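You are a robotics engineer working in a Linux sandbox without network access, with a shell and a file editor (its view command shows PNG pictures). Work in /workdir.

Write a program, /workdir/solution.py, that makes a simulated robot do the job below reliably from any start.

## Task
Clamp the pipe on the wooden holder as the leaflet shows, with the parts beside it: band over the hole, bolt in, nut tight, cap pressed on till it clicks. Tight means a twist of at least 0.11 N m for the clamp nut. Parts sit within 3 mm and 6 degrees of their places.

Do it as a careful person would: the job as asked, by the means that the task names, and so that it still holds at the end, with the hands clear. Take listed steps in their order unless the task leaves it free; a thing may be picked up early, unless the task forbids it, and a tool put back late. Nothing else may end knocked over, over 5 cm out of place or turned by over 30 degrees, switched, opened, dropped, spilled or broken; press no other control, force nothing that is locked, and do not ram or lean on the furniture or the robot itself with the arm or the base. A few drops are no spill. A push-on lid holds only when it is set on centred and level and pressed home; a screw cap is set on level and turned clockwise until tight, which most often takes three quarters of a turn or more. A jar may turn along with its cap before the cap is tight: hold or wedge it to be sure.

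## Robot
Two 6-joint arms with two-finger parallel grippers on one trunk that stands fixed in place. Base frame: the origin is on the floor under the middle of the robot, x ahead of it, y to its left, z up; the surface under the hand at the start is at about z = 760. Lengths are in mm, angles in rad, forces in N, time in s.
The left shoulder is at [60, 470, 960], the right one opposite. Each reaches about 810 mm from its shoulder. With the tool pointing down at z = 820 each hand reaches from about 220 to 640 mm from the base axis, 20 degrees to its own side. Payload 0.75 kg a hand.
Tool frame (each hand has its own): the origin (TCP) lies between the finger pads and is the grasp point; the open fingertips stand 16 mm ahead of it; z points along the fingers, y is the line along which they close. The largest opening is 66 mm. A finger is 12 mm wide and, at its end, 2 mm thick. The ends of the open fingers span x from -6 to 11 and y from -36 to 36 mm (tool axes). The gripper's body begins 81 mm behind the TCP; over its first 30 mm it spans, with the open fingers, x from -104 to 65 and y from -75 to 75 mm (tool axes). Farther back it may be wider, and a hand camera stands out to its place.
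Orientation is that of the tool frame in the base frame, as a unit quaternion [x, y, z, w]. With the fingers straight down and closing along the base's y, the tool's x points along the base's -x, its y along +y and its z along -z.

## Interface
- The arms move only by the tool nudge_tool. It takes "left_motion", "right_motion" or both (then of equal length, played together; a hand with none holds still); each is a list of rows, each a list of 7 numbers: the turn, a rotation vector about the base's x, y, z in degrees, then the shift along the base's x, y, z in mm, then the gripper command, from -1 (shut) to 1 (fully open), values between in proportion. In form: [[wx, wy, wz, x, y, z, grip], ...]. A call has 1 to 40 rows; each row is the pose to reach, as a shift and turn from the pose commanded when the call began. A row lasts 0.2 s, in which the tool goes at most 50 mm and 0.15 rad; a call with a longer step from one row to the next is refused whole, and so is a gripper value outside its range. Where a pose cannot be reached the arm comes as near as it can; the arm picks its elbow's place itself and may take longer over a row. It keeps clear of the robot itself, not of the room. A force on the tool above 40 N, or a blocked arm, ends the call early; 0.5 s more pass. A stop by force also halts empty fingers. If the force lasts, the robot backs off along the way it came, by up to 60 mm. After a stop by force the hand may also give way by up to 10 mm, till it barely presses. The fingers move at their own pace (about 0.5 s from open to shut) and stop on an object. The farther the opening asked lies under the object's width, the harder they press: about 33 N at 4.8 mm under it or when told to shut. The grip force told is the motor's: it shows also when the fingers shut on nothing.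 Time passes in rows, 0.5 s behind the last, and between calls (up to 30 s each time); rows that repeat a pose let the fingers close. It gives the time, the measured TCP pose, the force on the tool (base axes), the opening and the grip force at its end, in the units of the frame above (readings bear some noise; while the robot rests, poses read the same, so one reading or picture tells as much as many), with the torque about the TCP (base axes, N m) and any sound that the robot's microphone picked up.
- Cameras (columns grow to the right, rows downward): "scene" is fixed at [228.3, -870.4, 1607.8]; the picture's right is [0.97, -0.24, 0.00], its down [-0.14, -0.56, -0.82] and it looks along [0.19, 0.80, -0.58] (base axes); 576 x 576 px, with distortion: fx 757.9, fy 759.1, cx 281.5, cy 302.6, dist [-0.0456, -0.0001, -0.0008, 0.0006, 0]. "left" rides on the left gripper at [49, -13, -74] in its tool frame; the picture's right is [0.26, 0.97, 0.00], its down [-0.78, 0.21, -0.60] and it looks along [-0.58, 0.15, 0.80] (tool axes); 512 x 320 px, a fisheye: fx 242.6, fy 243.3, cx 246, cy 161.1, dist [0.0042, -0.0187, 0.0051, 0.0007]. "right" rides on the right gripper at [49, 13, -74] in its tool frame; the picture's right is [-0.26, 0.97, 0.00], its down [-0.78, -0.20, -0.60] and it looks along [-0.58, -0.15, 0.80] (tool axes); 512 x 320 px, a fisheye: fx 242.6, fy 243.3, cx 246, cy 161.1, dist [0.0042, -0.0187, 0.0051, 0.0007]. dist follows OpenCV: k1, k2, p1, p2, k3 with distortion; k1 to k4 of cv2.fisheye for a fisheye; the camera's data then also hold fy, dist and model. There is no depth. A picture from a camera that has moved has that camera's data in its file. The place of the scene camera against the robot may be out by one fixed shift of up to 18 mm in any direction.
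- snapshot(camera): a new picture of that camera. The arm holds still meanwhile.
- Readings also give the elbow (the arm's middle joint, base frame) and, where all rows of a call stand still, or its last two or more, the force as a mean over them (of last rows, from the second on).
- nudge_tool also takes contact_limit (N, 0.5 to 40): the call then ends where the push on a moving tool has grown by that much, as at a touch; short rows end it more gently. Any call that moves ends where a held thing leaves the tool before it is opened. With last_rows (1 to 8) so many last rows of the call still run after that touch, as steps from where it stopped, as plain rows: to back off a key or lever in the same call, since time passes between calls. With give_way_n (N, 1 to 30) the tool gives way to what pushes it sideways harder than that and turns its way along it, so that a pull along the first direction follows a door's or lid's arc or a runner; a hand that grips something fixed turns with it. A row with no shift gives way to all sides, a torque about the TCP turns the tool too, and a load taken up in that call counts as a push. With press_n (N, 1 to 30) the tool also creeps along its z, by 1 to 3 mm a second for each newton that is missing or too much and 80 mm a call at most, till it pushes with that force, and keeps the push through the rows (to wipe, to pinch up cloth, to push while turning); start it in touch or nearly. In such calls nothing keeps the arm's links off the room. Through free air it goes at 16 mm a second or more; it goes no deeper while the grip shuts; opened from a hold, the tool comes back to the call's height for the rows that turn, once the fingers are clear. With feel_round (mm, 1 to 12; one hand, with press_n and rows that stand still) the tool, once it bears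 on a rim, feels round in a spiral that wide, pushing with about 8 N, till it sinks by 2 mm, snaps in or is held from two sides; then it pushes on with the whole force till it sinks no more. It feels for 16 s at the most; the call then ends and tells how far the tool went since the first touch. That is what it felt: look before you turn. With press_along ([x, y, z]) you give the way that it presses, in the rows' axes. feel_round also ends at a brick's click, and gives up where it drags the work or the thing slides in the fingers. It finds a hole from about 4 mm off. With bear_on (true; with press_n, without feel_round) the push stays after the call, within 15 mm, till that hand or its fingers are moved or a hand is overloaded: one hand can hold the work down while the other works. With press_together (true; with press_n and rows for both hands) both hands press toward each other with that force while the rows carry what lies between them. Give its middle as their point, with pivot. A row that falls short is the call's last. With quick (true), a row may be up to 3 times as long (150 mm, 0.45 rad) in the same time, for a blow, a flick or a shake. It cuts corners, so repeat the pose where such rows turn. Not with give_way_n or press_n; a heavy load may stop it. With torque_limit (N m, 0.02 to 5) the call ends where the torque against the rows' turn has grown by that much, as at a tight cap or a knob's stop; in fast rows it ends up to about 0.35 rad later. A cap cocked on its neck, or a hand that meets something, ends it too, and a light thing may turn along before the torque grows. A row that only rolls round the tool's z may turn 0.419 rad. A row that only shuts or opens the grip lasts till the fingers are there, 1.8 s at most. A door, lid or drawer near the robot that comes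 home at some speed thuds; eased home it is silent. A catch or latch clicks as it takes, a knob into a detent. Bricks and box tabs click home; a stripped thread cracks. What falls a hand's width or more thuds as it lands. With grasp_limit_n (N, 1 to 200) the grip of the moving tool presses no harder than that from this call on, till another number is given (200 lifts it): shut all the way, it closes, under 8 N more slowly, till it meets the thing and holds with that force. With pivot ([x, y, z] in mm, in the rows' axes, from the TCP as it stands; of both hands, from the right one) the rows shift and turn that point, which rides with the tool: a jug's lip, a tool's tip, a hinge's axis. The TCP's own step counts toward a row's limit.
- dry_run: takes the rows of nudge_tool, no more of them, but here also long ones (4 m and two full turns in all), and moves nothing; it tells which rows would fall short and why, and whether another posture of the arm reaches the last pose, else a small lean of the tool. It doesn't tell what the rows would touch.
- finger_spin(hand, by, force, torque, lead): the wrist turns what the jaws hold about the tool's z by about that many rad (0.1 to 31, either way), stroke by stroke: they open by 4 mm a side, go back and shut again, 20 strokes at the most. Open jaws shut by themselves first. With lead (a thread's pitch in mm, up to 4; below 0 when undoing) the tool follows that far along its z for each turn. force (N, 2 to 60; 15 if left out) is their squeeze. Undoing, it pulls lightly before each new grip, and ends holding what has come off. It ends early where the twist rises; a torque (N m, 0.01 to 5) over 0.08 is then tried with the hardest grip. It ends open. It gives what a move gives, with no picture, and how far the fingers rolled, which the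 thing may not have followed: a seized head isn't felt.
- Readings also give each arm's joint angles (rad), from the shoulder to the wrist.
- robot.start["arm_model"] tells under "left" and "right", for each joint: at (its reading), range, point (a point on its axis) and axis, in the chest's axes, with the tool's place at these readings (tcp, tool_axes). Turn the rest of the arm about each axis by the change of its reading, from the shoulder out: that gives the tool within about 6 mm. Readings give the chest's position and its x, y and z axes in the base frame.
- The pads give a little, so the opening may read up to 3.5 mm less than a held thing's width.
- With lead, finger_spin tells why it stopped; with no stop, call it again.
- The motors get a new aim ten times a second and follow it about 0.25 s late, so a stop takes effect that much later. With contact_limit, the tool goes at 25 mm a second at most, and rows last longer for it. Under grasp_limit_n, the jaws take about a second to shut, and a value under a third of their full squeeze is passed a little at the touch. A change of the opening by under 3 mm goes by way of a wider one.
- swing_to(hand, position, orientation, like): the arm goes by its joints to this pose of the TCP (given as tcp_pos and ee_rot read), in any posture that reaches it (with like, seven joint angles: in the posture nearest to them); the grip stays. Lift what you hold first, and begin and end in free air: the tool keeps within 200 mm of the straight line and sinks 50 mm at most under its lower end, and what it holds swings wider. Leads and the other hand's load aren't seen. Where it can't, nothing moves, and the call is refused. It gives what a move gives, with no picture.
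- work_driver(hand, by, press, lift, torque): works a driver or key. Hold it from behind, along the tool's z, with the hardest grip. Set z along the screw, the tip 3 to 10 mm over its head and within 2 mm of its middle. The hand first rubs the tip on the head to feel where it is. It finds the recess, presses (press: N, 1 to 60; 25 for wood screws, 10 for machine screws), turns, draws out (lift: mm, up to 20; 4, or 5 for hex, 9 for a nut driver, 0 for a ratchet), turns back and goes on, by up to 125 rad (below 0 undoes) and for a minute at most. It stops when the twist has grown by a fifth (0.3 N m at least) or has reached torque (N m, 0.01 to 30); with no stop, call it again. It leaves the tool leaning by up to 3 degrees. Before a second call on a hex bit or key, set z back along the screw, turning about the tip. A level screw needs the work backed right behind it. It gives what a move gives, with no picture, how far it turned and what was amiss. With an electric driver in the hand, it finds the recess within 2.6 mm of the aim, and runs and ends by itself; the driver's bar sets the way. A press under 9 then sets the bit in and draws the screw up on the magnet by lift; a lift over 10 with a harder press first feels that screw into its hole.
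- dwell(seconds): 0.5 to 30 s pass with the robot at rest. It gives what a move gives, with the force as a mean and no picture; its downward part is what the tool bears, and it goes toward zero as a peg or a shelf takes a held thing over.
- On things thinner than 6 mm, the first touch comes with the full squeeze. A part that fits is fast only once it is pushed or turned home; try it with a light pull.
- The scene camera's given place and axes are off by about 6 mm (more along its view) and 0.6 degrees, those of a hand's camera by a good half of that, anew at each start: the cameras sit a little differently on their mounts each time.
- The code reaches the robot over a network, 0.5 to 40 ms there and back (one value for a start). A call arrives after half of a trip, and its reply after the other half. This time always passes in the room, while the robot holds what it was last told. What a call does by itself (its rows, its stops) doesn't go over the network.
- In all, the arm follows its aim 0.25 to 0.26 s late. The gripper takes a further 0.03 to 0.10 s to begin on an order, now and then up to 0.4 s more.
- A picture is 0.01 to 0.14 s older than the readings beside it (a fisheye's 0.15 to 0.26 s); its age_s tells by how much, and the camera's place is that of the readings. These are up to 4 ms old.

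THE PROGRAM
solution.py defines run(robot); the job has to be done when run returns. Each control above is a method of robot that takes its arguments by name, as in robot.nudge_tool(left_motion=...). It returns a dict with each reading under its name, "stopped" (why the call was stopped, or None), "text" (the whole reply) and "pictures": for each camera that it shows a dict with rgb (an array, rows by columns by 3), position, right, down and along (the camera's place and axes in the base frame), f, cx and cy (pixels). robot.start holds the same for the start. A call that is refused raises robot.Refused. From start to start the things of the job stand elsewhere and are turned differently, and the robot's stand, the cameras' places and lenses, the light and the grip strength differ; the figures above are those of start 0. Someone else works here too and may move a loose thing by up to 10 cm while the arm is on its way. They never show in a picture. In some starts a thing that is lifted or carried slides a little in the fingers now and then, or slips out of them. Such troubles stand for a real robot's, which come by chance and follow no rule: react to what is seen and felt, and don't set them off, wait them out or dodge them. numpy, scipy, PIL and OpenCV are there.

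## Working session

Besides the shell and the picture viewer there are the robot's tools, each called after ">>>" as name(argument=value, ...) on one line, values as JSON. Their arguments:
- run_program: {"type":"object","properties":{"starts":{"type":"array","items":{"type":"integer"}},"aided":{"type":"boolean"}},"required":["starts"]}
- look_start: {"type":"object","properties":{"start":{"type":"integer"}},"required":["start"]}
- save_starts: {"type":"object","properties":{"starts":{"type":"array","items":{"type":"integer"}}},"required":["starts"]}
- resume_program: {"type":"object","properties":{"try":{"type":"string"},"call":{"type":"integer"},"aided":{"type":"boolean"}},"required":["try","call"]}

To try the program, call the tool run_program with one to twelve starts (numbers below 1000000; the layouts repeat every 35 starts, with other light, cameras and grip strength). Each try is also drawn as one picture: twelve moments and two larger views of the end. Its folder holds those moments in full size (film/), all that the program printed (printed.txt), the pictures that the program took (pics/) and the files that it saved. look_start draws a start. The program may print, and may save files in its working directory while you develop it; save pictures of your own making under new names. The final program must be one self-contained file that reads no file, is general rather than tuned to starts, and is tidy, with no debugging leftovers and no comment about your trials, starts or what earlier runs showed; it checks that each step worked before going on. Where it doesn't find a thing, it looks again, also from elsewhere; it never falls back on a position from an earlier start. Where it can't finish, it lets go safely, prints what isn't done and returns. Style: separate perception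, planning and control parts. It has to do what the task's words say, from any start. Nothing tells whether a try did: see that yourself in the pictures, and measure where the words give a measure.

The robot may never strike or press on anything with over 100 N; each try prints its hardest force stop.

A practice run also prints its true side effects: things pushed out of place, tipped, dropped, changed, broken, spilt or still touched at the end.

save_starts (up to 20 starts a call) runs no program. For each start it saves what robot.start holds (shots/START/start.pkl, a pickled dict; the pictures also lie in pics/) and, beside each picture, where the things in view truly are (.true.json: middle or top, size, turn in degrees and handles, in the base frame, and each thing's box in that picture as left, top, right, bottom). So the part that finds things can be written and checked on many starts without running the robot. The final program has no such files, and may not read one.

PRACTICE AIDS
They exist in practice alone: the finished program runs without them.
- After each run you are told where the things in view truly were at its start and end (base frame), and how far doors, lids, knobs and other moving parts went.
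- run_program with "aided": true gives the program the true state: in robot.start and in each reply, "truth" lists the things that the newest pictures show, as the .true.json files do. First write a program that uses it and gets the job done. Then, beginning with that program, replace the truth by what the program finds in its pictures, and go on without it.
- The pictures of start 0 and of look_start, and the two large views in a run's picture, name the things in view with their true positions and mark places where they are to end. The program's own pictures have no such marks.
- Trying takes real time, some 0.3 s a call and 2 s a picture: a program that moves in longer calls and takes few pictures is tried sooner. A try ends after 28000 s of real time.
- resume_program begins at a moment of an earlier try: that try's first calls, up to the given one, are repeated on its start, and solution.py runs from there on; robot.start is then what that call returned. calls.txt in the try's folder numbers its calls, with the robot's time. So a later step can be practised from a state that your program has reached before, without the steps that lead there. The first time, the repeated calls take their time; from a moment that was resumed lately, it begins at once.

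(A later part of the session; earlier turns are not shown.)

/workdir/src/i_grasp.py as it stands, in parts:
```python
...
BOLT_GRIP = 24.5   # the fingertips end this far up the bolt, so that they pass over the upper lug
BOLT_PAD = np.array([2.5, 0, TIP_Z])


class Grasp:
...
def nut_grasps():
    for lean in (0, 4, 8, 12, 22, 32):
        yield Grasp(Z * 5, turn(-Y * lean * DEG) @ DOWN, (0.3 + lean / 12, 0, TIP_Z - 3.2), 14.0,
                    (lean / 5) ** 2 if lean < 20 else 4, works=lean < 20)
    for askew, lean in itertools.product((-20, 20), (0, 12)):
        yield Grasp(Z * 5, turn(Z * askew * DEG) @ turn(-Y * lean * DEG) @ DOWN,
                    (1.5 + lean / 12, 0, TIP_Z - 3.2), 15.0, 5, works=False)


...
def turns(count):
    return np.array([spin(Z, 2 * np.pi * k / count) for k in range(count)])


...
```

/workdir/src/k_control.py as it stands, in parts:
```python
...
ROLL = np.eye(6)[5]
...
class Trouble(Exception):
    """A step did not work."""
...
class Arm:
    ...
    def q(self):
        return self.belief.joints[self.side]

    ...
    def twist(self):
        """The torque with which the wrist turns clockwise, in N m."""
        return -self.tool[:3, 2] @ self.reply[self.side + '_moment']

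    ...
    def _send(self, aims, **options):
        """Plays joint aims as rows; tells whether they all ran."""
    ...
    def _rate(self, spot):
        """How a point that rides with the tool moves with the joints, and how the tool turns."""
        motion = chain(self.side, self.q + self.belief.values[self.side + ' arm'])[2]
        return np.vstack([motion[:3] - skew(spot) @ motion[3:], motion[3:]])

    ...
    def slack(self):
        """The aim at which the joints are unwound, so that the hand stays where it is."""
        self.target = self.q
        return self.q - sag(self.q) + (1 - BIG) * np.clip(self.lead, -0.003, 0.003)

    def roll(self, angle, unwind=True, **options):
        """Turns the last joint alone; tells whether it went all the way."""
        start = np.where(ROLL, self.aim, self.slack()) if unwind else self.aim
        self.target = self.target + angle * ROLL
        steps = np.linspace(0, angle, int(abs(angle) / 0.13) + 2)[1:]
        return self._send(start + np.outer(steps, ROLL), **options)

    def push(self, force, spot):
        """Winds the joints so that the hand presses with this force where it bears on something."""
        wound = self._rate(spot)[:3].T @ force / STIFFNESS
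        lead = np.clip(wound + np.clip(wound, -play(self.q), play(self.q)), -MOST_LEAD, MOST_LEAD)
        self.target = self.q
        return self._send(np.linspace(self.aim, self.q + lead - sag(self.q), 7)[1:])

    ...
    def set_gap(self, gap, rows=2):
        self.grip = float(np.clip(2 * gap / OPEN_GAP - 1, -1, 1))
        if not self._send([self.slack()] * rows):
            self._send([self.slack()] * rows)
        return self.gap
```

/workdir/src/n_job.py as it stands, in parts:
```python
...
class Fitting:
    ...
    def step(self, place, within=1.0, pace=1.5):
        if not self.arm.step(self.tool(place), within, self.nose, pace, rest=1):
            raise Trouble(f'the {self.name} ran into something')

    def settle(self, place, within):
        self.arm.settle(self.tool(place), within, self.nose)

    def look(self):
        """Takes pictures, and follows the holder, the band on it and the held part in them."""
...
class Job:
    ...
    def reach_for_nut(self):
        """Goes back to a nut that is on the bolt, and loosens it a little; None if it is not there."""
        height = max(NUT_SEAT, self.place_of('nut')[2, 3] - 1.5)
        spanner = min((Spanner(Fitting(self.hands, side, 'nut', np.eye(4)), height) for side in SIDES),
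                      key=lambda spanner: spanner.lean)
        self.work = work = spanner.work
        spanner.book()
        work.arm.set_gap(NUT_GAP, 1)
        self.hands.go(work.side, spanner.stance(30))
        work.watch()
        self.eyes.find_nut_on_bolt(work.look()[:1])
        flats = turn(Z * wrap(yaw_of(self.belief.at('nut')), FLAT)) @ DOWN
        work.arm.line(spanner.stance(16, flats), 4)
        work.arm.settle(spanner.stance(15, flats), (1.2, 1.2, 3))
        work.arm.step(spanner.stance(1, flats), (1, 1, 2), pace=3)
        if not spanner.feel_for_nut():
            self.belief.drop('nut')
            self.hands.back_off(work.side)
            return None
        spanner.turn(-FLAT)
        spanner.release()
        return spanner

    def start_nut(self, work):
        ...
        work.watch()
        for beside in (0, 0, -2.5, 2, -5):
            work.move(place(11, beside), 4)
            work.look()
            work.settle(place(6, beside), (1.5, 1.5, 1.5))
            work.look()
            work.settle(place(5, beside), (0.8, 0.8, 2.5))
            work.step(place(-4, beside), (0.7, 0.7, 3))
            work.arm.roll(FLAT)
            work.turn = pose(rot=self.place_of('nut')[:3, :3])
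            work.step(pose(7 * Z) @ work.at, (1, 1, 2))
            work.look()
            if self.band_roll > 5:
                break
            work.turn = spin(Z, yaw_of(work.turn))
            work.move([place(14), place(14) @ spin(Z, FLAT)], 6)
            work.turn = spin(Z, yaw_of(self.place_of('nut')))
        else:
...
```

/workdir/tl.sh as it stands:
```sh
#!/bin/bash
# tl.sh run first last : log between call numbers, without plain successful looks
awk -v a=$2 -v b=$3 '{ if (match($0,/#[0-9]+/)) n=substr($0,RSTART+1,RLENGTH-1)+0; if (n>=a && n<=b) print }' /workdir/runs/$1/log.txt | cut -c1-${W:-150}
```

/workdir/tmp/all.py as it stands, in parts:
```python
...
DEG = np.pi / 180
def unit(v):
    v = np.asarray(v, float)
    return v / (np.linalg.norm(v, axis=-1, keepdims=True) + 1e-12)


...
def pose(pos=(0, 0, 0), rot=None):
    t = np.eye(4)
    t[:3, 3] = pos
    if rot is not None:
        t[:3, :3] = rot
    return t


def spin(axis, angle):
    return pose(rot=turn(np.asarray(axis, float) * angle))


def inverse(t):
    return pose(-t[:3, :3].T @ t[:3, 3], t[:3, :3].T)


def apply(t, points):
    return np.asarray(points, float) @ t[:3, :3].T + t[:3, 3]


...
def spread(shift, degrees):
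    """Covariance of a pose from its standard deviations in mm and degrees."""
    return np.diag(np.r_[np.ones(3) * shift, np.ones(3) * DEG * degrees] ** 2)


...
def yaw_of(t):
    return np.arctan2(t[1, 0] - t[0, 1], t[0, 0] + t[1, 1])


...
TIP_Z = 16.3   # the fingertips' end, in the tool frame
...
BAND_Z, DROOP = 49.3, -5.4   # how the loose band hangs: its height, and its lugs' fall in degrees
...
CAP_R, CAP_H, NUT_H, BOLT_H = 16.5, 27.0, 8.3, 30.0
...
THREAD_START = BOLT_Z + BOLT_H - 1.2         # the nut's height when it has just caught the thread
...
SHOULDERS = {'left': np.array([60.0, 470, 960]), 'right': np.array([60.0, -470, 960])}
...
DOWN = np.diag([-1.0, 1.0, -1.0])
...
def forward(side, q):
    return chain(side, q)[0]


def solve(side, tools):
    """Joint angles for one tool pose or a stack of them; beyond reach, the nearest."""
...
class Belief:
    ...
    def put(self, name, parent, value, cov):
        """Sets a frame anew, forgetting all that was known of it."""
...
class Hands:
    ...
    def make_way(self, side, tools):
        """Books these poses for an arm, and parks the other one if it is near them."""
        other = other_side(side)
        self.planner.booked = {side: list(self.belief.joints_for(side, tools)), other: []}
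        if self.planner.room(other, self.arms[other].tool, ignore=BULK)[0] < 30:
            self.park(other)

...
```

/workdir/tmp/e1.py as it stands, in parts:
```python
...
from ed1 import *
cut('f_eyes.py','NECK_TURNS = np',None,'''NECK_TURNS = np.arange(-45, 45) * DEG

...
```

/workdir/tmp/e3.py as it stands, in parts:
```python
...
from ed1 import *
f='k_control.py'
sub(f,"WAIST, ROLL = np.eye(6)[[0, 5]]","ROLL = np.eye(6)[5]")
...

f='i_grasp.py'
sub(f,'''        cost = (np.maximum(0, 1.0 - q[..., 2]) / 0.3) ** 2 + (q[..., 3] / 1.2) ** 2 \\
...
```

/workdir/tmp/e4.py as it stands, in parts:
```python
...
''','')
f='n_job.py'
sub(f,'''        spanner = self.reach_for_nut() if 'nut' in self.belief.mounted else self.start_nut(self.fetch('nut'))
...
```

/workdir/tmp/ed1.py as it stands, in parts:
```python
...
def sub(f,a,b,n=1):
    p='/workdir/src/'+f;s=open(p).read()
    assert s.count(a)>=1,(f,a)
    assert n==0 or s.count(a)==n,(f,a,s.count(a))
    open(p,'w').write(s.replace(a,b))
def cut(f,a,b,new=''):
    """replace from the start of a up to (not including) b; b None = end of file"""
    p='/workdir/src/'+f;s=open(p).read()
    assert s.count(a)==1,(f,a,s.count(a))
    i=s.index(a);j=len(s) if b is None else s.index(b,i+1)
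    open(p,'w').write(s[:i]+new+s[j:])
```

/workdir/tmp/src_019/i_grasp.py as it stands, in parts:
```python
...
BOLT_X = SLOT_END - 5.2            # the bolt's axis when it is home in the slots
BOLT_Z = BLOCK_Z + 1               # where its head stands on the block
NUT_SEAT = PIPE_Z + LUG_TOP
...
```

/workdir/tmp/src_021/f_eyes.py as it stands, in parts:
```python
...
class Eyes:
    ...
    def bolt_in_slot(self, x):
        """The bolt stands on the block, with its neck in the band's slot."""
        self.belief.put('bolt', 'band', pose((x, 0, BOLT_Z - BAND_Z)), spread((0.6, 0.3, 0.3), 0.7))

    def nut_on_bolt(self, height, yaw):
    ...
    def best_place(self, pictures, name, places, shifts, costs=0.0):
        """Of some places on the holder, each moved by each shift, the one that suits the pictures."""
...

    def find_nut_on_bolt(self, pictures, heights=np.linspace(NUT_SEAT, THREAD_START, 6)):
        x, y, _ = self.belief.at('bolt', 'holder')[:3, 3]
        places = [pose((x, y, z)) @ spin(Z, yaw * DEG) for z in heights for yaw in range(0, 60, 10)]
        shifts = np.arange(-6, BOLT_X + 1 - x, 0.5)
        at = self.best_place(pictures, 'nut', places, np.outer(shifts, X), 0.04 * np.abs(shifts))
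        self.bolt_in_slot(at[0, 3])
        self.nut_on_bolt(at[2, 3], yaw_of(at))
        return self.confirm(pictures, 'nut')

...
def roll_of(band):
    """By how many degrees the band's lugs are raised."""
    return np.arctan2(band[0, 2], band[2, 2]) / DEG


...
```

View /workdir/tmp/a.png

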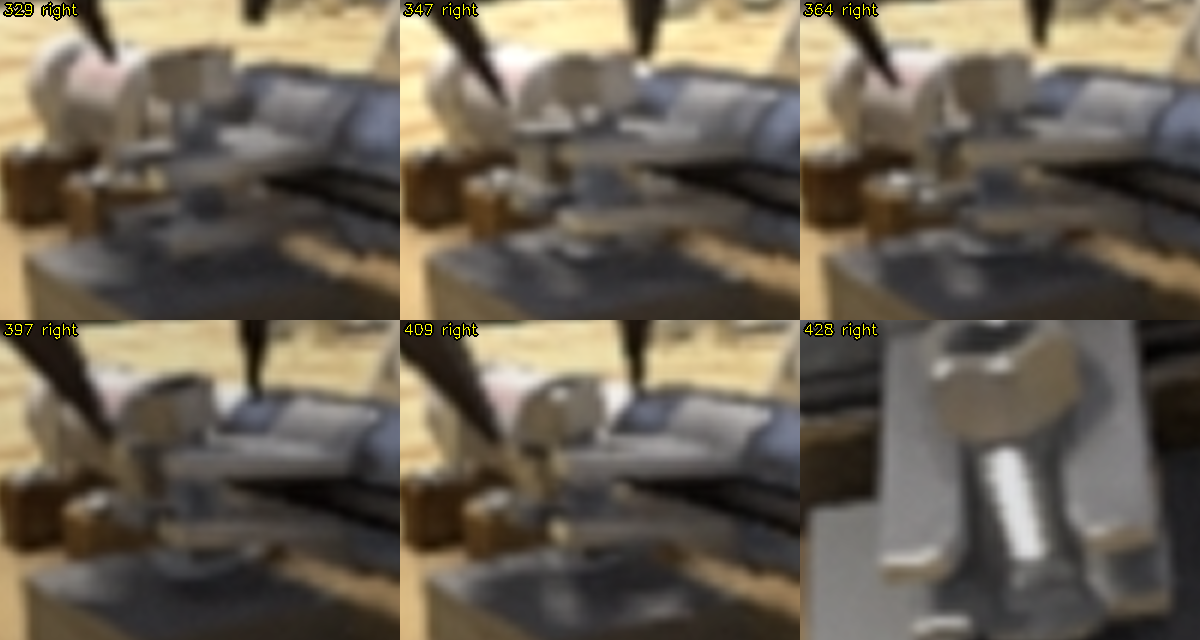

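```bash
cd /workdir; cat > src/m_spanner.py <<'EOF'

# ======================================================================================
# Control: running the nut down with the fingers
# ======================================================================================

PITCH = 1.59
FLAT = np.pi / 3
NUT_GAP = 24.0   # the fingers clear the nut's corners, and still pass the band's tube
TIGHT = 0.25     # N m as read: the 0.11 asked for, the wrist's own friction, and a margin


class Spanner:
    """Turns the nut stroke by stroke with the wrist alone.

    The fingertips stay just over the lug. Bolt and band slide along with the nut, so it also serves
    as the handle by which they are kept in their places.
    """

    def __init__(self, work, height=THREAD_START):
        self.work, self.arm, self.belief, self.height = work, work.arm, work.belief, height
        self.pivot, self.lean = NUT_PAD, 0   # the pivot is the point of the hand on the nut's axis
        while self.lean < 14 and solve(work.side, self.stance())[2] < 0.72:
            self.lean += 2
        self.most_flats = 5 if self.lean < 3 else 3 if self.lean < 7 else 2

    def stance(self, over=0.0, like=DOWN):
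        """The tool's pose for turning the nut, rolled like a given orientation."""
        x, y, _ = self.belief.at('nut' if 'nut' in self.belief.mounted else 'bolt', 'holder')[:3, 3]
        z = NUT_SEAT + 5.5 + 0.5 * max(0, self.height - NUT_SEAT) + self.lean / 12 + over
        spot = apply(self.belief.at('holder'), (x, y, z))
        rot = turn(-unit(np.cross(Z, spot - SHOULDERS[self.arm.side])) * self.lean * DEG) @ DOWN
        return pose(spot, rot) @ spin(Z, yaw_of(rot.T @ like)) @ pose(-NUT_PAD)

    def book(self):
        """Keeps the other arm away from all that the hand sweeps."""
        self.work.hands.make_way(self.arm.side, self.stance(5) @ turns(8))

    @property
    def held(self):
        """The x and y on the holder of the nut that the fingers hold."""
        return apply(self.belief.at(self.arm.side, 'holder'), self.pivot)[:2]

    def note_pivot(self):
        """The fingers centre the nut between them, but not along their width."""
        nut = self.belief.at('nut', self.arm.side)
        x = apply(nut, (0, 0, NUT_H / 2))[0]
        self.pivot = np.r_[np.clip(x, 0, 2 * NUT_PAD[0]), NUT_PAD[1:]]

    def feel_for_nut(self, flats=0):
        """Turns the open hand back for a stroke of so many flats; tells whether it closed on the nut."""
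        arm = self.arm
        arm.settle(self.stance(like=arm.tool[:3, :3]), (2.2, 2.2, 2), NUT_PAD, 3)
        back = np.round(arm.q[5] / FLAT + flats / 2 - 0.2)
        if back:
            arm.roll(-FLAT * back, NUT_PAD)
        for lower in (0, 1.5):
            goal = self.stance(-lower, arm.tool[:3, :3])
            if not arm.settle(goal, 1.3, NUT_PAD, 6) and np.linalg.norm(arm.miss(goal, NUT_PAD)[:3]) > 4:
                raise Trouble('the fingers did not get to the nut')
            if 11 < arm.set_gap(0, 3) < 17:
                self.note_pivot()
                return True
            arm.set_gap(NUT_GAP)
        return False

    def take_hold(self, flats=0):
        if not self.feel_for_nut(flats):
            raise Trouble('the fingers did not find the nut')

    def slide(self, place, within):
        """Slides the held nut to an x and y, adding what friction kept back of the last step."""
        along, tool, start = self.belief.at('holder')[:3, :2], self.arm.tool, self.held
        extra = np.zeros(2)
        for _ in range(4):
            if np.all(np.abs(place - self.held) < within):
                return
            self.arm.step(pose(along @ (place + extra - start)) @ tool, (1, 1, 1.5), self.pivot, 2, rest=1)
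            miss = place - self.held
            extra = np.clip(miss + extra * (extra * miss > 0), (-0.5, -3), (0.5, 3))

    def centre(self, nearly_down):
        """Keeps the bolt in the slot and the band over the hole.

        A push on the slot's end would tip the bolt or raise the lugs, until the nut holds both down.
        """
        x = self.held[0]
        if nearly_down:
            self.slide((max(x, BOLT_X + 0.3), 0), (1.0, 1.2))
        elif roll_of(self.belief.at('band', 'holder')) > 5:
            self.slide((min(x, BOLT_X - 2.5), self.held[1]), (1.0, 3))
        else:
            self.slide((max(x, BOLT_X - 1.5), 0), (2.0, 4))

    def turn(self, angle, **options):
        """Turns the held nut; tells whether it went all the way."""
        before = self.arm.q[5]
        free = self.arm.roll(angle, self.pivot, **options)
        self.height -= PITCH * (self.arm.q[5] - before) / (2 * np.pi)
        if self.arm.gap < 11:
            raise Trouble('the fingers slipped off the nut')
        return free

    def wrench(self):
        """Turns on by small steps, short of slipping over the corners; tells whether the nut stood the twist."""
        arm, gap, most = self.arm, self.arm.gap, 0.0
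        for k in range(12):
            self.turn(1.6 * DEG, unwind=k == 0)
            most = max(most, arm.twist)
            giving = most > TIGHT and arm.twist < most - 0.04
            if most > TIGHT + 0.07 or giving or arm.gap > gap + 0.5 or arm.q[5] > 3.05:
                break
        return most > TIGHT

    def release(self):
        """Opens the fingers, and sees where nut and band have got to."""
        eyes, x = self.work.eyes, self.held[0]
        self.arm.set_gap(NUT_GAP)
        from_above = self.work.look()[:1]
        eyes.bolt_in_slot(x)
        eyes.find_nut_on_bolt(from_above, [max(NUT_SEAT, self.height)], 0.15)

    def tighten(self):
        """Runs the nut down till it stands the twist, and does so again in a fresh grip."""
        firm = False
        for _ in range(48 // self.most_flats + 10):
            free_flats = int((self.height - NUT_SEAT - 0.4) / (PITCH / 6))
            nearly_down = free_flats < 1
            flats = 0 if firm else 2 if nearly_down else min(free_flats, self.most_flats)
            self.take_hold(flats)
            stiff = firm or self.height < NUT_SEAT - 1
            if not firm:
                self.centre(nearly_down)
                stiff |= not self.turn(min(flats * FLAT, 2.8 - self.arm.q[5]),
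                                       pace=0.06 if nearly_down else 0.13, torque_limit=0.1)
            before, firm = firm, stiff and self.wrench()
            self.release()
            if before and firm:
                return
        raise Trouble('the nut did not get tight')

    def true_up(self):
        """Takes the tight nut as a handle, and leaves the band right over the hole."""
        for _ in range(4):
            y = np.mean([self.belief.at(name, 'holder')[1, 3] for name in ('band', 'nut')])
            if abs(y) < 1.3:
                return
            self.take_hold()
            self.slide((self.held[0], 0), (3, 0.7))
            self.release()
EOF
cat > tmp/e5.py <<'EOF'
import sys;sys.path.insert(0,'/workdir/tmp')
from ed1 import *
f='k_control.py'
cut(f,"    def roll(self","    def push(",'''    def roll(self, angle, pivot, pace=0.13, unwind=True, **options):
        """Rolls the hand round a point of it by the wrist alone; tells whether it went all the way."""
        start = np.where(ROLL, self.aim, self.slack()) if unwind else self.aim
        spot = apply(forward(self.side, start), pivot)
        tilting = np.linalg.pinv(self._rate(apply(self.tool, pivot))[:3, 3:5])
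        aims = start + np.outer(np.linspace(0, angle, int(abs(angle) / pace) + 2)[1:], ROLL)
        for aim in aims:
            aim[3:5] += tilting @ (spot - apply(forward(self.side, aim), pivot))
        self.target = self.target + aims[-1] - start
        return self._send(aims, **options)

''')
f='i_grasp.py'
sub(f,"BOLT_PAD = np.array([2.5, 0, TIP_Z])\n","BOLT_PAD = np.array([2.5, 0, TIP_Z])\nNUT_PAD = np.array([2.8, 0, TIP_Z - 2.2])   # the middle of the pads' ends; off it, a twisted nut creeps out\n")
sub(f,"(0.3 + lean / 12, 0, TIP_Z - 3.2), 14.0,","(2.5, 0, TIP_Z - 3.2), 14.0,")
sub(f,"(1.5 + lean / 12, 0, TIP_Z - 3.2), 15.0,","(2.5, 0, TIP_Z - 3.2), 15.0,")
f='f_eyes.py'
sub(f,'''        self.belief.put('bolt', 'band', pose((x, 0, BOLT_Z - BAND_Z)), spread((0.6, 0.3, 0.3), 0.7))
''','''        band = self.belief.at('band', 'holder')
        self.belief.put('bolt', 'band', inverse(band) @ pose((np.clip(x, -48, BOLT_X + 0.5), band[1, 3], BOLT_Z)),
                        spread((0.6, 0.4, 0.3), 0.7))
''')
sub(f,"heights=np.linspace(NUT_SEAT, THREAD_START, 6)):","heights=np.linspace(NUT_SEAT, THREAD_START, 6), cost_of_shift=0.04):")
sub(f,'''        shifts = np.arange(-6, BOLT_X + 1 - x, 0.5)
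        at = self.best_place(pictures, 'nut', places, np.outer(shifts, X), 0.04 * np.abs(shifts))
''','''        shifts = np.arange(BOLT_X + 0.5, -46, -0.5) - x
        at = self.best_place(pictures, 'nut', places, np.outer(shifts, X), cost_of_shift * np.abs(shifts))
''')
f='n_job.py'
sub(f,"            work.arm.roll(FLAT)\n","            spanner.height = THREAD_START\n            spanner.note_pivot()\n            spanner.turn(FLAT)\n")
sub(f,'''        work.arm.settle(spanner.stance(15, flats), (1.2, 1.2, 3))
        work.arm.step(spanner.stance(1, flats), (1, 1, 2), pace=3)
''','''        work.arm.settle(spanner.stance(15, flats), (1.2, 1.2, 3), NUT_PAD)
        work.arm.step(spanner.stance(1, flats), (1, 1, 2), NUT_PAD, 3)
''')
EOF
python3 tmp/e5.py; python3 build.py hooks.py && python3 lint.py | grep -v "unknown attribute"; W=170 ./tl.sh 022_start2 118 215 | head -70
```

```text
unused globals ['run']
unused methods []
unused attrs []
lines 2652 longest 118
  #118 l band ok 0.33 n223 d0.2/0 (-0.0 0.5 49.4) r-3.5 y0 E(1.3 0.1 0.4) T t5 y0
FIT_BOLT  #118 t306
INSPECT bolt #118 t306
  #122 r bolt ok 0.51 n68 d0.9/27 (-80.9 -79.1 0.2) t0 y-23 E(1.4 -0.4 0.2) T t0 y64
  #124 r bolt ok 0.47 n69 d0.4/6 (-81.0 -79.0 0.2) t0 y-29 E(1.3 -0.3 0.2) T t0 y64
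  #126 r bolt NO 0.37 n68 d0.0/0 (-81.0 -79.0 0.2) t0 y-29 E(1.3 -0.3 0.2) T t0 y64
SEARCH  #126 t330
  #136 find bolt 0.65 ('(-80 -79 1)', 'T', '(-82 -79 15)') n5
INSPECT bolt #136 t355
  #138 r bolt ok 0.52 n69 d1.0/29 (-80.9 -79.2 0.5) t0 y-23 E(1.4 -0.5 0.5) T t0 y64
  #140 r bolt ok 0.47 n69 d0.2/6 (-80.9 -79.1 0.5) t0 y-29 E(1.4 -0.4 0.5) T t0 y64
  #142 r bolt NO 0.36 n68 d0.0/0 (-80.9 -79.1 0.5) t0 y-29 E(1.4 -0.4 0.5) T t0 y64
SEARCH  #142 t371
  #152 find bolt 0.65 ('(-80 -79 0)', 'T', '(-82 -79 15)') n5
INSPECT bolt #152 t392
  #154 r bolt ok 0.53 n68 d1.3/27 (-80.7 -79.0 0.4) t0 y-25 E(1.6 -0.4 0.4) T t0 y64
  #156 r bolt ok 0.43 n68 d0.4/2 (-80.8 -79.1 0.4) t0 y-27 E(1.5 -0.5 0.4) T t0 y64
  #158 r bolt NO 0.36 n69 d0.0/0 (-80.8 -79.1 0.4) t0 y-27 E(1.5 -0.5 0.4) T t0 y64
SEARCH  #158 t407
  #168 find bolt 0.66 ('(-80 -79 1)', 'T', '(-82 -79 15)') n5
INSPECT bolt #168 t431
  #170 r bolt ok 0.53 n69 d0.5/23 (-80.5 -79.1 0.8) t0 y-25 E(1.8 -0.5 0.8) T t0 y64
  #172 r bolt ok 0.45 n68 d0.4/4 (-80.6 -79.1 0.8) t0 y-29 E(1.7 -0.5 0.8) T t0 y64
  #174 r bolt NO 0.36 n68 d0.0/0 (-80.6 -79.1 0.8) t0 y-29 E(1.7 -0.5 0.8) T t0 y64
SEARCH  #174 t446
  #184 find bolt 0.66 ('(-81 -79 1)', 'T', '(-82 -79 15)') n5
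INSPECT bolt #184 t472
  #186 r bolt ok 0.51 n68 d0.7/18 (-80.9 -79.0 0.7) t0 y-24 E(1.4 -0.4 0.7) T t0 y64
  #188 r bolt ok 0.42 n69 d0.3/4 (-80.8 -79.0 0.7) t0 y-28 E(1.5 -0.4 0.7) T t0 y64
  #190 r bolt NO 0.36 n68 d0.0/0 (-80.8 -79.0 0.7) t0 y-28 E(1.5 -0.4 0.7) T t0 y64
SEARCH  #190 t487
  #200 find bolt 0.66 ('(-80 -79 1)', 'T', '(-82 -79 15)') n5
Setback: the bolt was not found.
FREE_HANDS  #200 t508
TAKE_STOCK bolt #201 t514
  #203 r band ok 0.40 n229 d0.2/0 (0.0 0.5 49.3) r-4.8 y-0 E(1.4 0.2 -0.0) T t5 y0
  #205 r band ok 0.43 n202 d0.4/1 (0.1 1.2 49.3) r-6.3 y-0 E(1.5 0.9 -0.4) T t5 y0
  #207 r band ok 0.42 n234 d0.4/1 (0.1 0.5 49.4) r-5.9 y-0 E(1.5 0.2 -0.3) T t5 y0
  #207 review {'band': np.True_}
FIT_BOLT  #207 t528
INSPECT bolt #207 t528
  #209 r bolt ok 0.52 n68 d0.8/25 (-80.6 -78.9 0.7) t0 y-24 E(1.7 -0.2 0.7) T t0 y64
  #211 r bolt ok 0.42 n68 d0.7/3 (-80.5 -79.0 0.7) t0 y-27 E(1.8 -0.3 0.7) T t0 y64
  #213 r bolt ok 0.38 n68 d0.3/0 (-80.5 -78.9 0.7) t0 y-27 E(1.8 -0.2 0.7) T t0 y64
  #213 plan bolt ('right', 11, False)
PICK right bolt #213 t543
```

```bash
cd /workdir; W=170 ./tl.sh 022_start5 54 160 | grep -v "find \|^SEARCH"; echo; W=170 ./tl.sh 022_start12 92 182
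```

```text
FIT_BAND  #54 t179
INSPECT band #54 t179
  #56 r band ok 0.37 n238 d2.2/0 (33.3 -161.2 15.6) r-10.9 y-20 E(-0.1 -1.0 -0.6) T t11 y-20
  #56 plan band ('right', 12, False)
PICK right band #56 t185
  #59 r band ok 0.42 n188 d1.2/1 (32.9 -161.3 15.6) r-10.9 y-21 E(-0.5 -1.1 -0.6) T t11 y-20
  #61 r band ok 0.39 n169 d0.8/1 (32.8 -161.2 15.6) r-11.0 y-21 E(-0.6 -1.0 -0.6) T t11 y-20
  #64 r band ok 0.39 n159 d0.4/0 (32.7 -161.2 15.6) r-11.0 y-21 E(-0.6 -1.0 -0.6) T t11 y-20
  #65 step r (-0.8 -0.3 -1.4)(0.1 -0.2 0.5) F(-4 -2 3) tip(24.2 -182.3 9.0)
  #66 set_gap r 31.6 f 23.2
Setback: the band slipped out of the fingers.
FREE_HANDS  #67 t201
TAKE_STOCK band #69 t206
  #72 r band NO 0.12 n180 d0.0/0 (0.0 -122.0 49.3) r-30.0 y-0 E(-29.6 34.7 28.3) T t11 y-16
  #74 r band NO 0.09 n211 d0.0/0 (0.0 -43.0 49.3) r-27.5 y-0 E(-29.9 113.7 28.9) T t11 y-16
  #76 r band ok 0.21 n176 d0.7/0 (-0.1 -43.0 49.2) r-34.8 y0 E(-29.0 113.7 27.0) T t11 y-16
  #76 review {'band': np.False_}
FIT_BAND  #76 t224
INSPECT band #86 t250
  #88 r band ok 0.38 n238 d1.4/0 (30.9 -161.2 15.9) r-11.0 y-17 E(0.2 0.0 -0.3) T t11 y-16
  #88 plan band ('right', 18, False)
PICK right band #88 t255
  #91 r band ok 0.42 n213 d0.6/0 (30.8 -161.1 15.9) r-11.1 y-17 E(0.1 0.1 -0.3) T t11 y-16
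  #93 r band ok 0.40 n199 d0.5/0 (30.8 -161.1 15.9) r-11.1 y-17 E(0.1 0.1 -0.3) T t11 y-16
  #96 r band ok 0.37 n156 d1.6/0 (30.8 -161.0 15.9) r-11.1 y-17 E(0.0 0.2 -0.3) T t11 y-16
  #97 settle r True n1 q2 1.74 (0.6 -0.6 0.4)(-0.3 0.1 0.6) F(-3 -1 3)
  #98 step r (0.4 -1.5 -0.4)(0.1 0.1 0.3) F(-1 -1 4) tip(25.2 -182.9 10.6)
  #99 settle r True n1 q2 1.74 (-1.3 -0.3 -0.5)(-0.3 0.1 0.3) F(-1 -2 -1)
  #100 set_gap r 31.5 f 22.5
  #102 r band ok 0.38 n157 d2.4/5 (30.8 -159.9 47.7) r-8.0 y-19 E(2.1 -0.1 -1.5) T t11 y-18 slip(-0 2 -1 2 4 -2)
SLIP_ON  #102 t279
  #104 r band ok 0.32 n158 d0.7/1 (-1.7 -136.3 59.7) r0.3 y0 E(0.6 -0.7 -2.2) T t15 y2 slip(-0 2 -2 1 4 -3)
  #106 r band ok 0.32 n160 d0.7/0 (-2.9 -136.9 57.7) r0.9 y0 E(0.4 -1.2 -2.0) T t16 y2 slip(-1 2 -2 1 4 -3)
  #107 l band ok 0.32 n226 d2.0/1 (-2.4 -137.1 59.0) r0.3 y0 E(0.9 -1.5 -0.8) T t16 y2 slip(-1 2 -2 1 4 -3)
  #108 line r (0.0 -2.1 -1.7)(-0.2 -0.1 0.4) F(-8 -5 -0) tip(0.1 -150.5 64.0)
  #109 r band ok 0.31 n161 d0.5/0 (-0.3 -127.5 61.5) r0.2 y0 E(1.0 -0.8 -1.4) T t15 y2 slip(-1 2 -2 1 4 -3)
  #110 l band ok 0.33 n227 d0.5/1 (-0.1 -127.5 61.9) r-0.2 y0 E(1.2 -0.9 -1.1) T t15 y2 slip(-1 2 -2 1 4 -3)
  #111 settle r True n1 q2 1.34 (0.5 -1.3 -0.4)(0.6 -0.3 0.5) F(5 3 -1)
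  #112 line r (1.4 -1.6 -0.6)(-0.3 -0.2 0.2) F(0 0 4) tip(1.6 -125.9 45.9)
  #113 r band ok 0.35 n161 d1.0/1 (-0.1 -102.5 48.3) r-0.7 y1 E(0.2 -0.2 -1.9) T t4 y2 slip(-2 2 -2 2 3 -2)
  #114 l band ok 0.31 n222 d1.2/1 (0.6 -102.3 49.1) r-0.9 y2 E(1.0 -0.1 -1.2) T t4 y2 slip(-1 2 -1 1 3 -2)
  #115 nudge_tool: stopped in row 11 (right hand): the force on the tool passed its limit at 40 N (the readings are from after the stop); the commanded pose is now the me
  #115 line r (-1.1 -19.5 -4.9)(-2.0 1.3 0.6) F(6 5 -1) tip(-0.9 -97.7 40.8)
Setback: the band ran into something.
FREE_HANDS  #115 t321
TAKE_STOCK band #120 t335
  #123 r band ok 0.45 n152 d0.5/3 (-0.0 -77.6 49.3) r-28.2 y-0 E(0.2 -0.9 0.8) T t32 y0
  #125 r band ok 0.40 n196 d0.4/4 (-0.0 -77.3 49.3) r-29.3 y0 E(0.3 -0.7 0.5) T t32 y0
  #127 r band ok 0.40 n148 d0.6/1 (-0.0 -77.7 49.3) r-31.7 y0 E(0.7 -1.0 -0.1) T t32 y0
  #127 review {'band': np.True_}
FIT_BAND  #127 t353
  #127 plan band ('right', 12, False)
PICK right band #127 t354
  #130 r band ok 0.45 n186 d0.4/0 (-0.1 -77.7 49.4) r-31.3 y-0 E(0.6 -1.0 0.1) T t32 y0
  #132 r band ok 0.36 n168 d0.3/0 (-0.1 -77.8 49.4) r-31.3 y-0 E(0.6 -1.0 0.0) T t32 y0
  #135 r band ok 0.38 n164 d0.8/0 (-0.0 -77.7 49.4) r-31.0 y-0 E(0.5 -1.0 0.2) T t32 y0
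  #137 settle r True n2 q2 1.69 (-0.5 -0.2 1.6)(0.9 -0.0 0.2) F(4 3 -1)
  #138 step r (-1.8 -1.7 -1.4)(0.8 0.2 0.3) F(-2 -0 2) tip(-0.1 -101.6 43.3)
  #142 settle r True n4 q2 1.69 (-1.1 -0.9 0.3)(1.7 -0.0 0.2) F(4 3 -2)
  #143 set_gap r 31.4 f 22.7
  #145 line r (0.7 -4.0 -0.2)(-0.2 -0.6 0.3) F(-10 -7 4) tip(-1.1 -82.6 44.0)
  #146 r band ok 0.36 n125 d0.8/5 (-0.1 -59.2 48.1) r5.0 y-2 E(1.2 -1.0 -0.5) T t2 y-1 slip(0 -0 -1 2 4 -2)
  #147 l band ok 0.29 n224 d0.7/2 (-0.2 -58.8 48.4) r3.7 y-2 E(1.2 -0.6 -0.5) T t2 y-1 slip(0 0 -0 2 2 -2)
  #148 line r (-0.4 -7.2 -1.3)(-0.3 0.9 -0.2) F(-13 -12 3) tip(-1.2 -31.0 44.1)
  #149 r band ok 0.31 n150 d0.1/1 (-0.0 -6.7 48.5) r1.6 y-0 E(1.3 -1.9 -1.1) T t1 y1 slip(0 0 -0 2 3 -2)
  #150 l band ok 0.25 n215 d0.3/1 (-0.3 -6.7 48.4) r1.1 y-0 E(1.1 -1.9 -1.3) T t1 y1 slip(0 0 -0 2 3 -2)
  #151 line r (-0.4 -4.5 -1.1)(-0.3 0.4 -0.2) F(-11 -10 2) tip(-1.1 -23.1 44.0)
  #152 r band ok 0.33 n150 d0.3/1 (-0.1 1.0 48.5) r1.0 y-0 E(1.2 -0.1 -0.2) T t2 y1 slip(0 0 -0 2 3 -2)
  #153 l band ok 0.28 n216 d0.5/0 (-0.3 1.0 48.2) r0.7 y-0 E(1.0 -0.2 -0.6) T t2 y1 slip(0 0 -0 2 3 -2)
LEAVE  #153 t404
  #157 r band ok 0.32 n171 d0.7/1 (0.2 1.5 49.2) r-4.5 y-0 E(1.6 0.3 -0.0) T t5 y0
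  #158 l band ok 0.27 n222 d0.2/0 (0.3 1.5 49.3) r-4.6 y0 E(1.6 0.2 0.1) T t5 y0
FIT_BOLT  #158 t412
INSPECT bolt #158 t412

  #92 step r (0.5 0.2 -0.2)(-0.4 0.0 0.5) F(-2 -2 3) tip(-154.8 -306.5 10.9)
  #93 set_gap r 31.2 f 32.7
  #95 r band ok 0.35 n175 d2.4/2 (-150.6 -328.1 49.8) r11.1 y-180 E(0.4 -1.4 -2.3) T t9 y181 slip(-2 1 -0 -1 0 -1)
SLIP_ON  #95 t251
  #98 r band ok 0.33 n172 d0.1/2 (0.5 -134.1 63.2) r-1.4 y-0 E(-1.2 -0.4 -1.2) T t13 y1 slip(-2 1 -0 1 -1 -2)
  #100 r band ok 0.38 n174 d0.6/1 (-0.7 -134.9 60.7) r-1.6 y-0 E(-1.4 -1.1 -1.8) T t13 y2 slip(-2 1 -1 1 -2 -2)
  #101 l band ok 0.34 n228 d2.1/3 (0.5 -135.1 61.4) r1.3 y0 E(-0.2 -1.5 -0.3) T t13 y2 slip(-2 1 -1 2 1 -2)
  #102 line r (-1.0 -0.5 -1.8)(-0.2 0.2 0.6) F(-11 -9 0) tip(1.8 -148.3 63.1)
  #103 r band ok 0.39 n176 d0.5/1 (-1.4 -125.4 61.3) r-1.0 y1 E(-0.1 -0.9 -1.0) T t15 y2 slip(-2 1 -1 2 -0 -2)
  #104 l band ok 0.34 n225 d0.5/1 (-1.1 -125.6 61.6) r0.0 y1 E(0.2 -1.1 -0.4) T t15 y2 slip(-2 1 -1 2 1 -2)
  #105 settle r True n1 q2 1.11 (0.5 -0.3 -1.1)(0.4 -0.0 0.5) F(6 3 -1)
  #106 line r (0.8 -1.1 0.8)(-0.4 -0.2 0.2) F(2 2 4) tip(3.8 -124.7 46.9)
  #107 r band ok 0.33 n174 d0.3/1 (-0.2 -102.5 49.4) r-0.2 y0 E(0.1 -0.9 -1.7) T t2 y2 slip(-2 1 -1 2 1 -2)
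  #108 l band ok 0.36 n224 d1.0/2 (0.2 -102.8 50.0) r1.3 y0 E(0.5 -1.3 -0.6) T t2 y2 slip(-2 0 -0 2 2 -1)
  #109 nudge_tool: stopped in row 8 (right hand): the force on the tool passed its limit at 40 N (the readings are from after the stop); the commanded pose is now the mea
  #109 line r (-0.0 -33.6 -3.3)(-1.0 1.8 -0.0) F(6 3 4) tip(2.7 -110.6 42.7)
Setback: the band ran into something.
FREE_HANDS  #109 t298
TAKE_STOCK band #114 t313
  #116 l band ok 0.37 n197 d0.6/0 (-0.1 -89.0 49.3) r5.1 y0 E(1.3 -1.4 0.7) T t5 y0
  #118 l band ok 0.41 n89 d0.6/1 (-0.0 -88.5 49.3) r9.3 y-0 E(1.5 -0.8 1.9) T t5 y0
  #120 l band ok 0.41 n223 d0.6/0 (-0.1 -88.4 49.3) r5.0 y0 E(1.3 -0.8 0.7) T t5 y0
  #120 review {'band': np.True_}
FIT_BAND  #120 t330
  #120 plan band ('right', 22, False)
PICK right band #120 t330
  #124 r band ok 0.41 n208 d0.4/1 (-0.1 -88.3 49.3) r4.7 y0 E(1.2 -0.7 0.6) T t5 y0
  #126 r band ok 0.38 n189 d0.3/0 (-0.1 -88.2 49.3) r4.7 y0 E(1.2 -0.5 0.7) T t5 y0
  #129 r band ok 0.31 n185 d0.1/0 (-0.1 -88.2 49.3) r4.6 y0 E(1.2 -0.5 0.6) T t5 y0
  #133 settle r True n4 q2 1.13 (1.2 -1.7 0.7)(-0.6 -0.6 0.1) F(-0 1 -1)
  #134 step r (1.2 -1.2 -1.4)(0.1 -0.5 0.0) F(-5 -2 1) tip(1.2 -110.6 43.1)
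  #138 settle r True n4 q2 1.13 (1.5 -1.0 -0.1)(0.2 -0.7 0.2) F(1 1 -2)
  #139 set_gap r 31.6 f 32.9
  #141 nudge_tool: stopped in row 8 (right hand): the force on the tool passed its limit at 40 N (the readings are from after the stop); the commanded pose is now the mea
  #141 line r (0.2 -22.0 -0.6)(-1.5 1.6 0.8) F(5 3 2) tip(1.8 -99.2 43.1)
Setback: the band ran into something.
FREE_HANDS  #141 t366
TAKE_STOCK band #146 t378
  #148 l band ok 0.44 n199 d0.5/0 (-0.0 -76.7 49.3) r-29.9 y0 E(0.4 0.0 0.4) T t32 y0
  #150 l band ok 0.47 n125 d0.6/0 (0.0 -77.1 49.3) r-29.7 y0 E(0.4 -0.4 0.4) T t32 y0
  #152 l band ok 0.38 n204 d0.8/1 (-0.1 -76.7 49.3) r-31.0 y0 E(0.5 0.0 0.1) T t32 y0
  #152 review {'band': np.True_}
FIT_BAND  #152 t394
  #152 plan band ('left', 40, False)
PICK left band #152 t394
  #155 l band ok 0.46 n174 d0.8/0 (-0.1 -76.6 49.4) r-30.8 y0 E(0.5 0.1 0.2) T t32 y0
  #157 l band ok 0.45 n112 d0.5/0 (-0.1 -76.4 49.4) r-30.8 y0 E(0.4 0.3 0.2) T t32 y0
  #160 l band ok 0.47 n80 d0.3/0 (-0.1 -76.3 49.5) r-30.8 y0 E(0.4 0.4 0.3) T t32 y0
  #162 settle l True n2 q2 1.37 (0.5 1.6 0.1)(-0.9 -0.2 0.7) F(-0 0 3)
  #163 step l (-0.4 1.2 -0.2)(-1.5 -0.7 0.6) F(-1 1 4) tip(1.9 -55.6 46.4)
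  #168 settle l False n5 q2 1.37 (-0.4 2.0 0.7)(-1.2 -1.0 0.3) F(1 -2 -3)
  #169 set_gap l 31.9 f 33.1
  #172 line l (-0.9 -2.3 0.8)(0.1 -1.1 -0.1) F(-6 3 -4) tip(-0.9 -35.9 46.5)
  #173 l band ok 0.52 n57 d1.2/1 (0.3 -58.6 50.3) r0.3 y1 E(1.6 -0.1 0.4) T t0 y1 slip(1 -1 -0 -0 -0 1)
  #174 r band ok 0.37 n247 d0.5/1 (0.2 -58.6 50.0) r-0.4 y1 E(1.5 -0.2 -0.1) T t0 y1 slip(1 -1 -0 -0 -1 1)
  #175 line l (-0.2 0.1 0.3)(0.3 0.3 0.8) F(13 -11 -5) tip(-0.6 22.2 46.2)
  #176 l band ok 0.47 n57 d0.1/0 (0.2 0.9 50.3) r0.1 y0 E(1.5 0.4 0.3) T t1 y1 slip(1 -1 -0 -0 -1 1)
  #177 r band ok 0.32 n232 d0.1/1 (0.2 0.8 50.2) r1.0 y0 E(1.5 0.4 0.5) T t1 y1 slip(1 -1 -0 -0 -0 1)
LEAVE  #177 t453
  #181 l band ok 0.39 n168 d0.8/0 (-0.0 0.5 49.3) r-4.6 y-0 E(1.3 -0.7 0.1) T t5 y0
  #182 r band ok 0.40 n237 d0.1/0 (-0.0 0.5 49.4) r-4.7 y-0 E(1.3 -0.8 0.0) T t5 y0
FIT_BOLT  #182 t460
INSPECT bolt #182 t460
```

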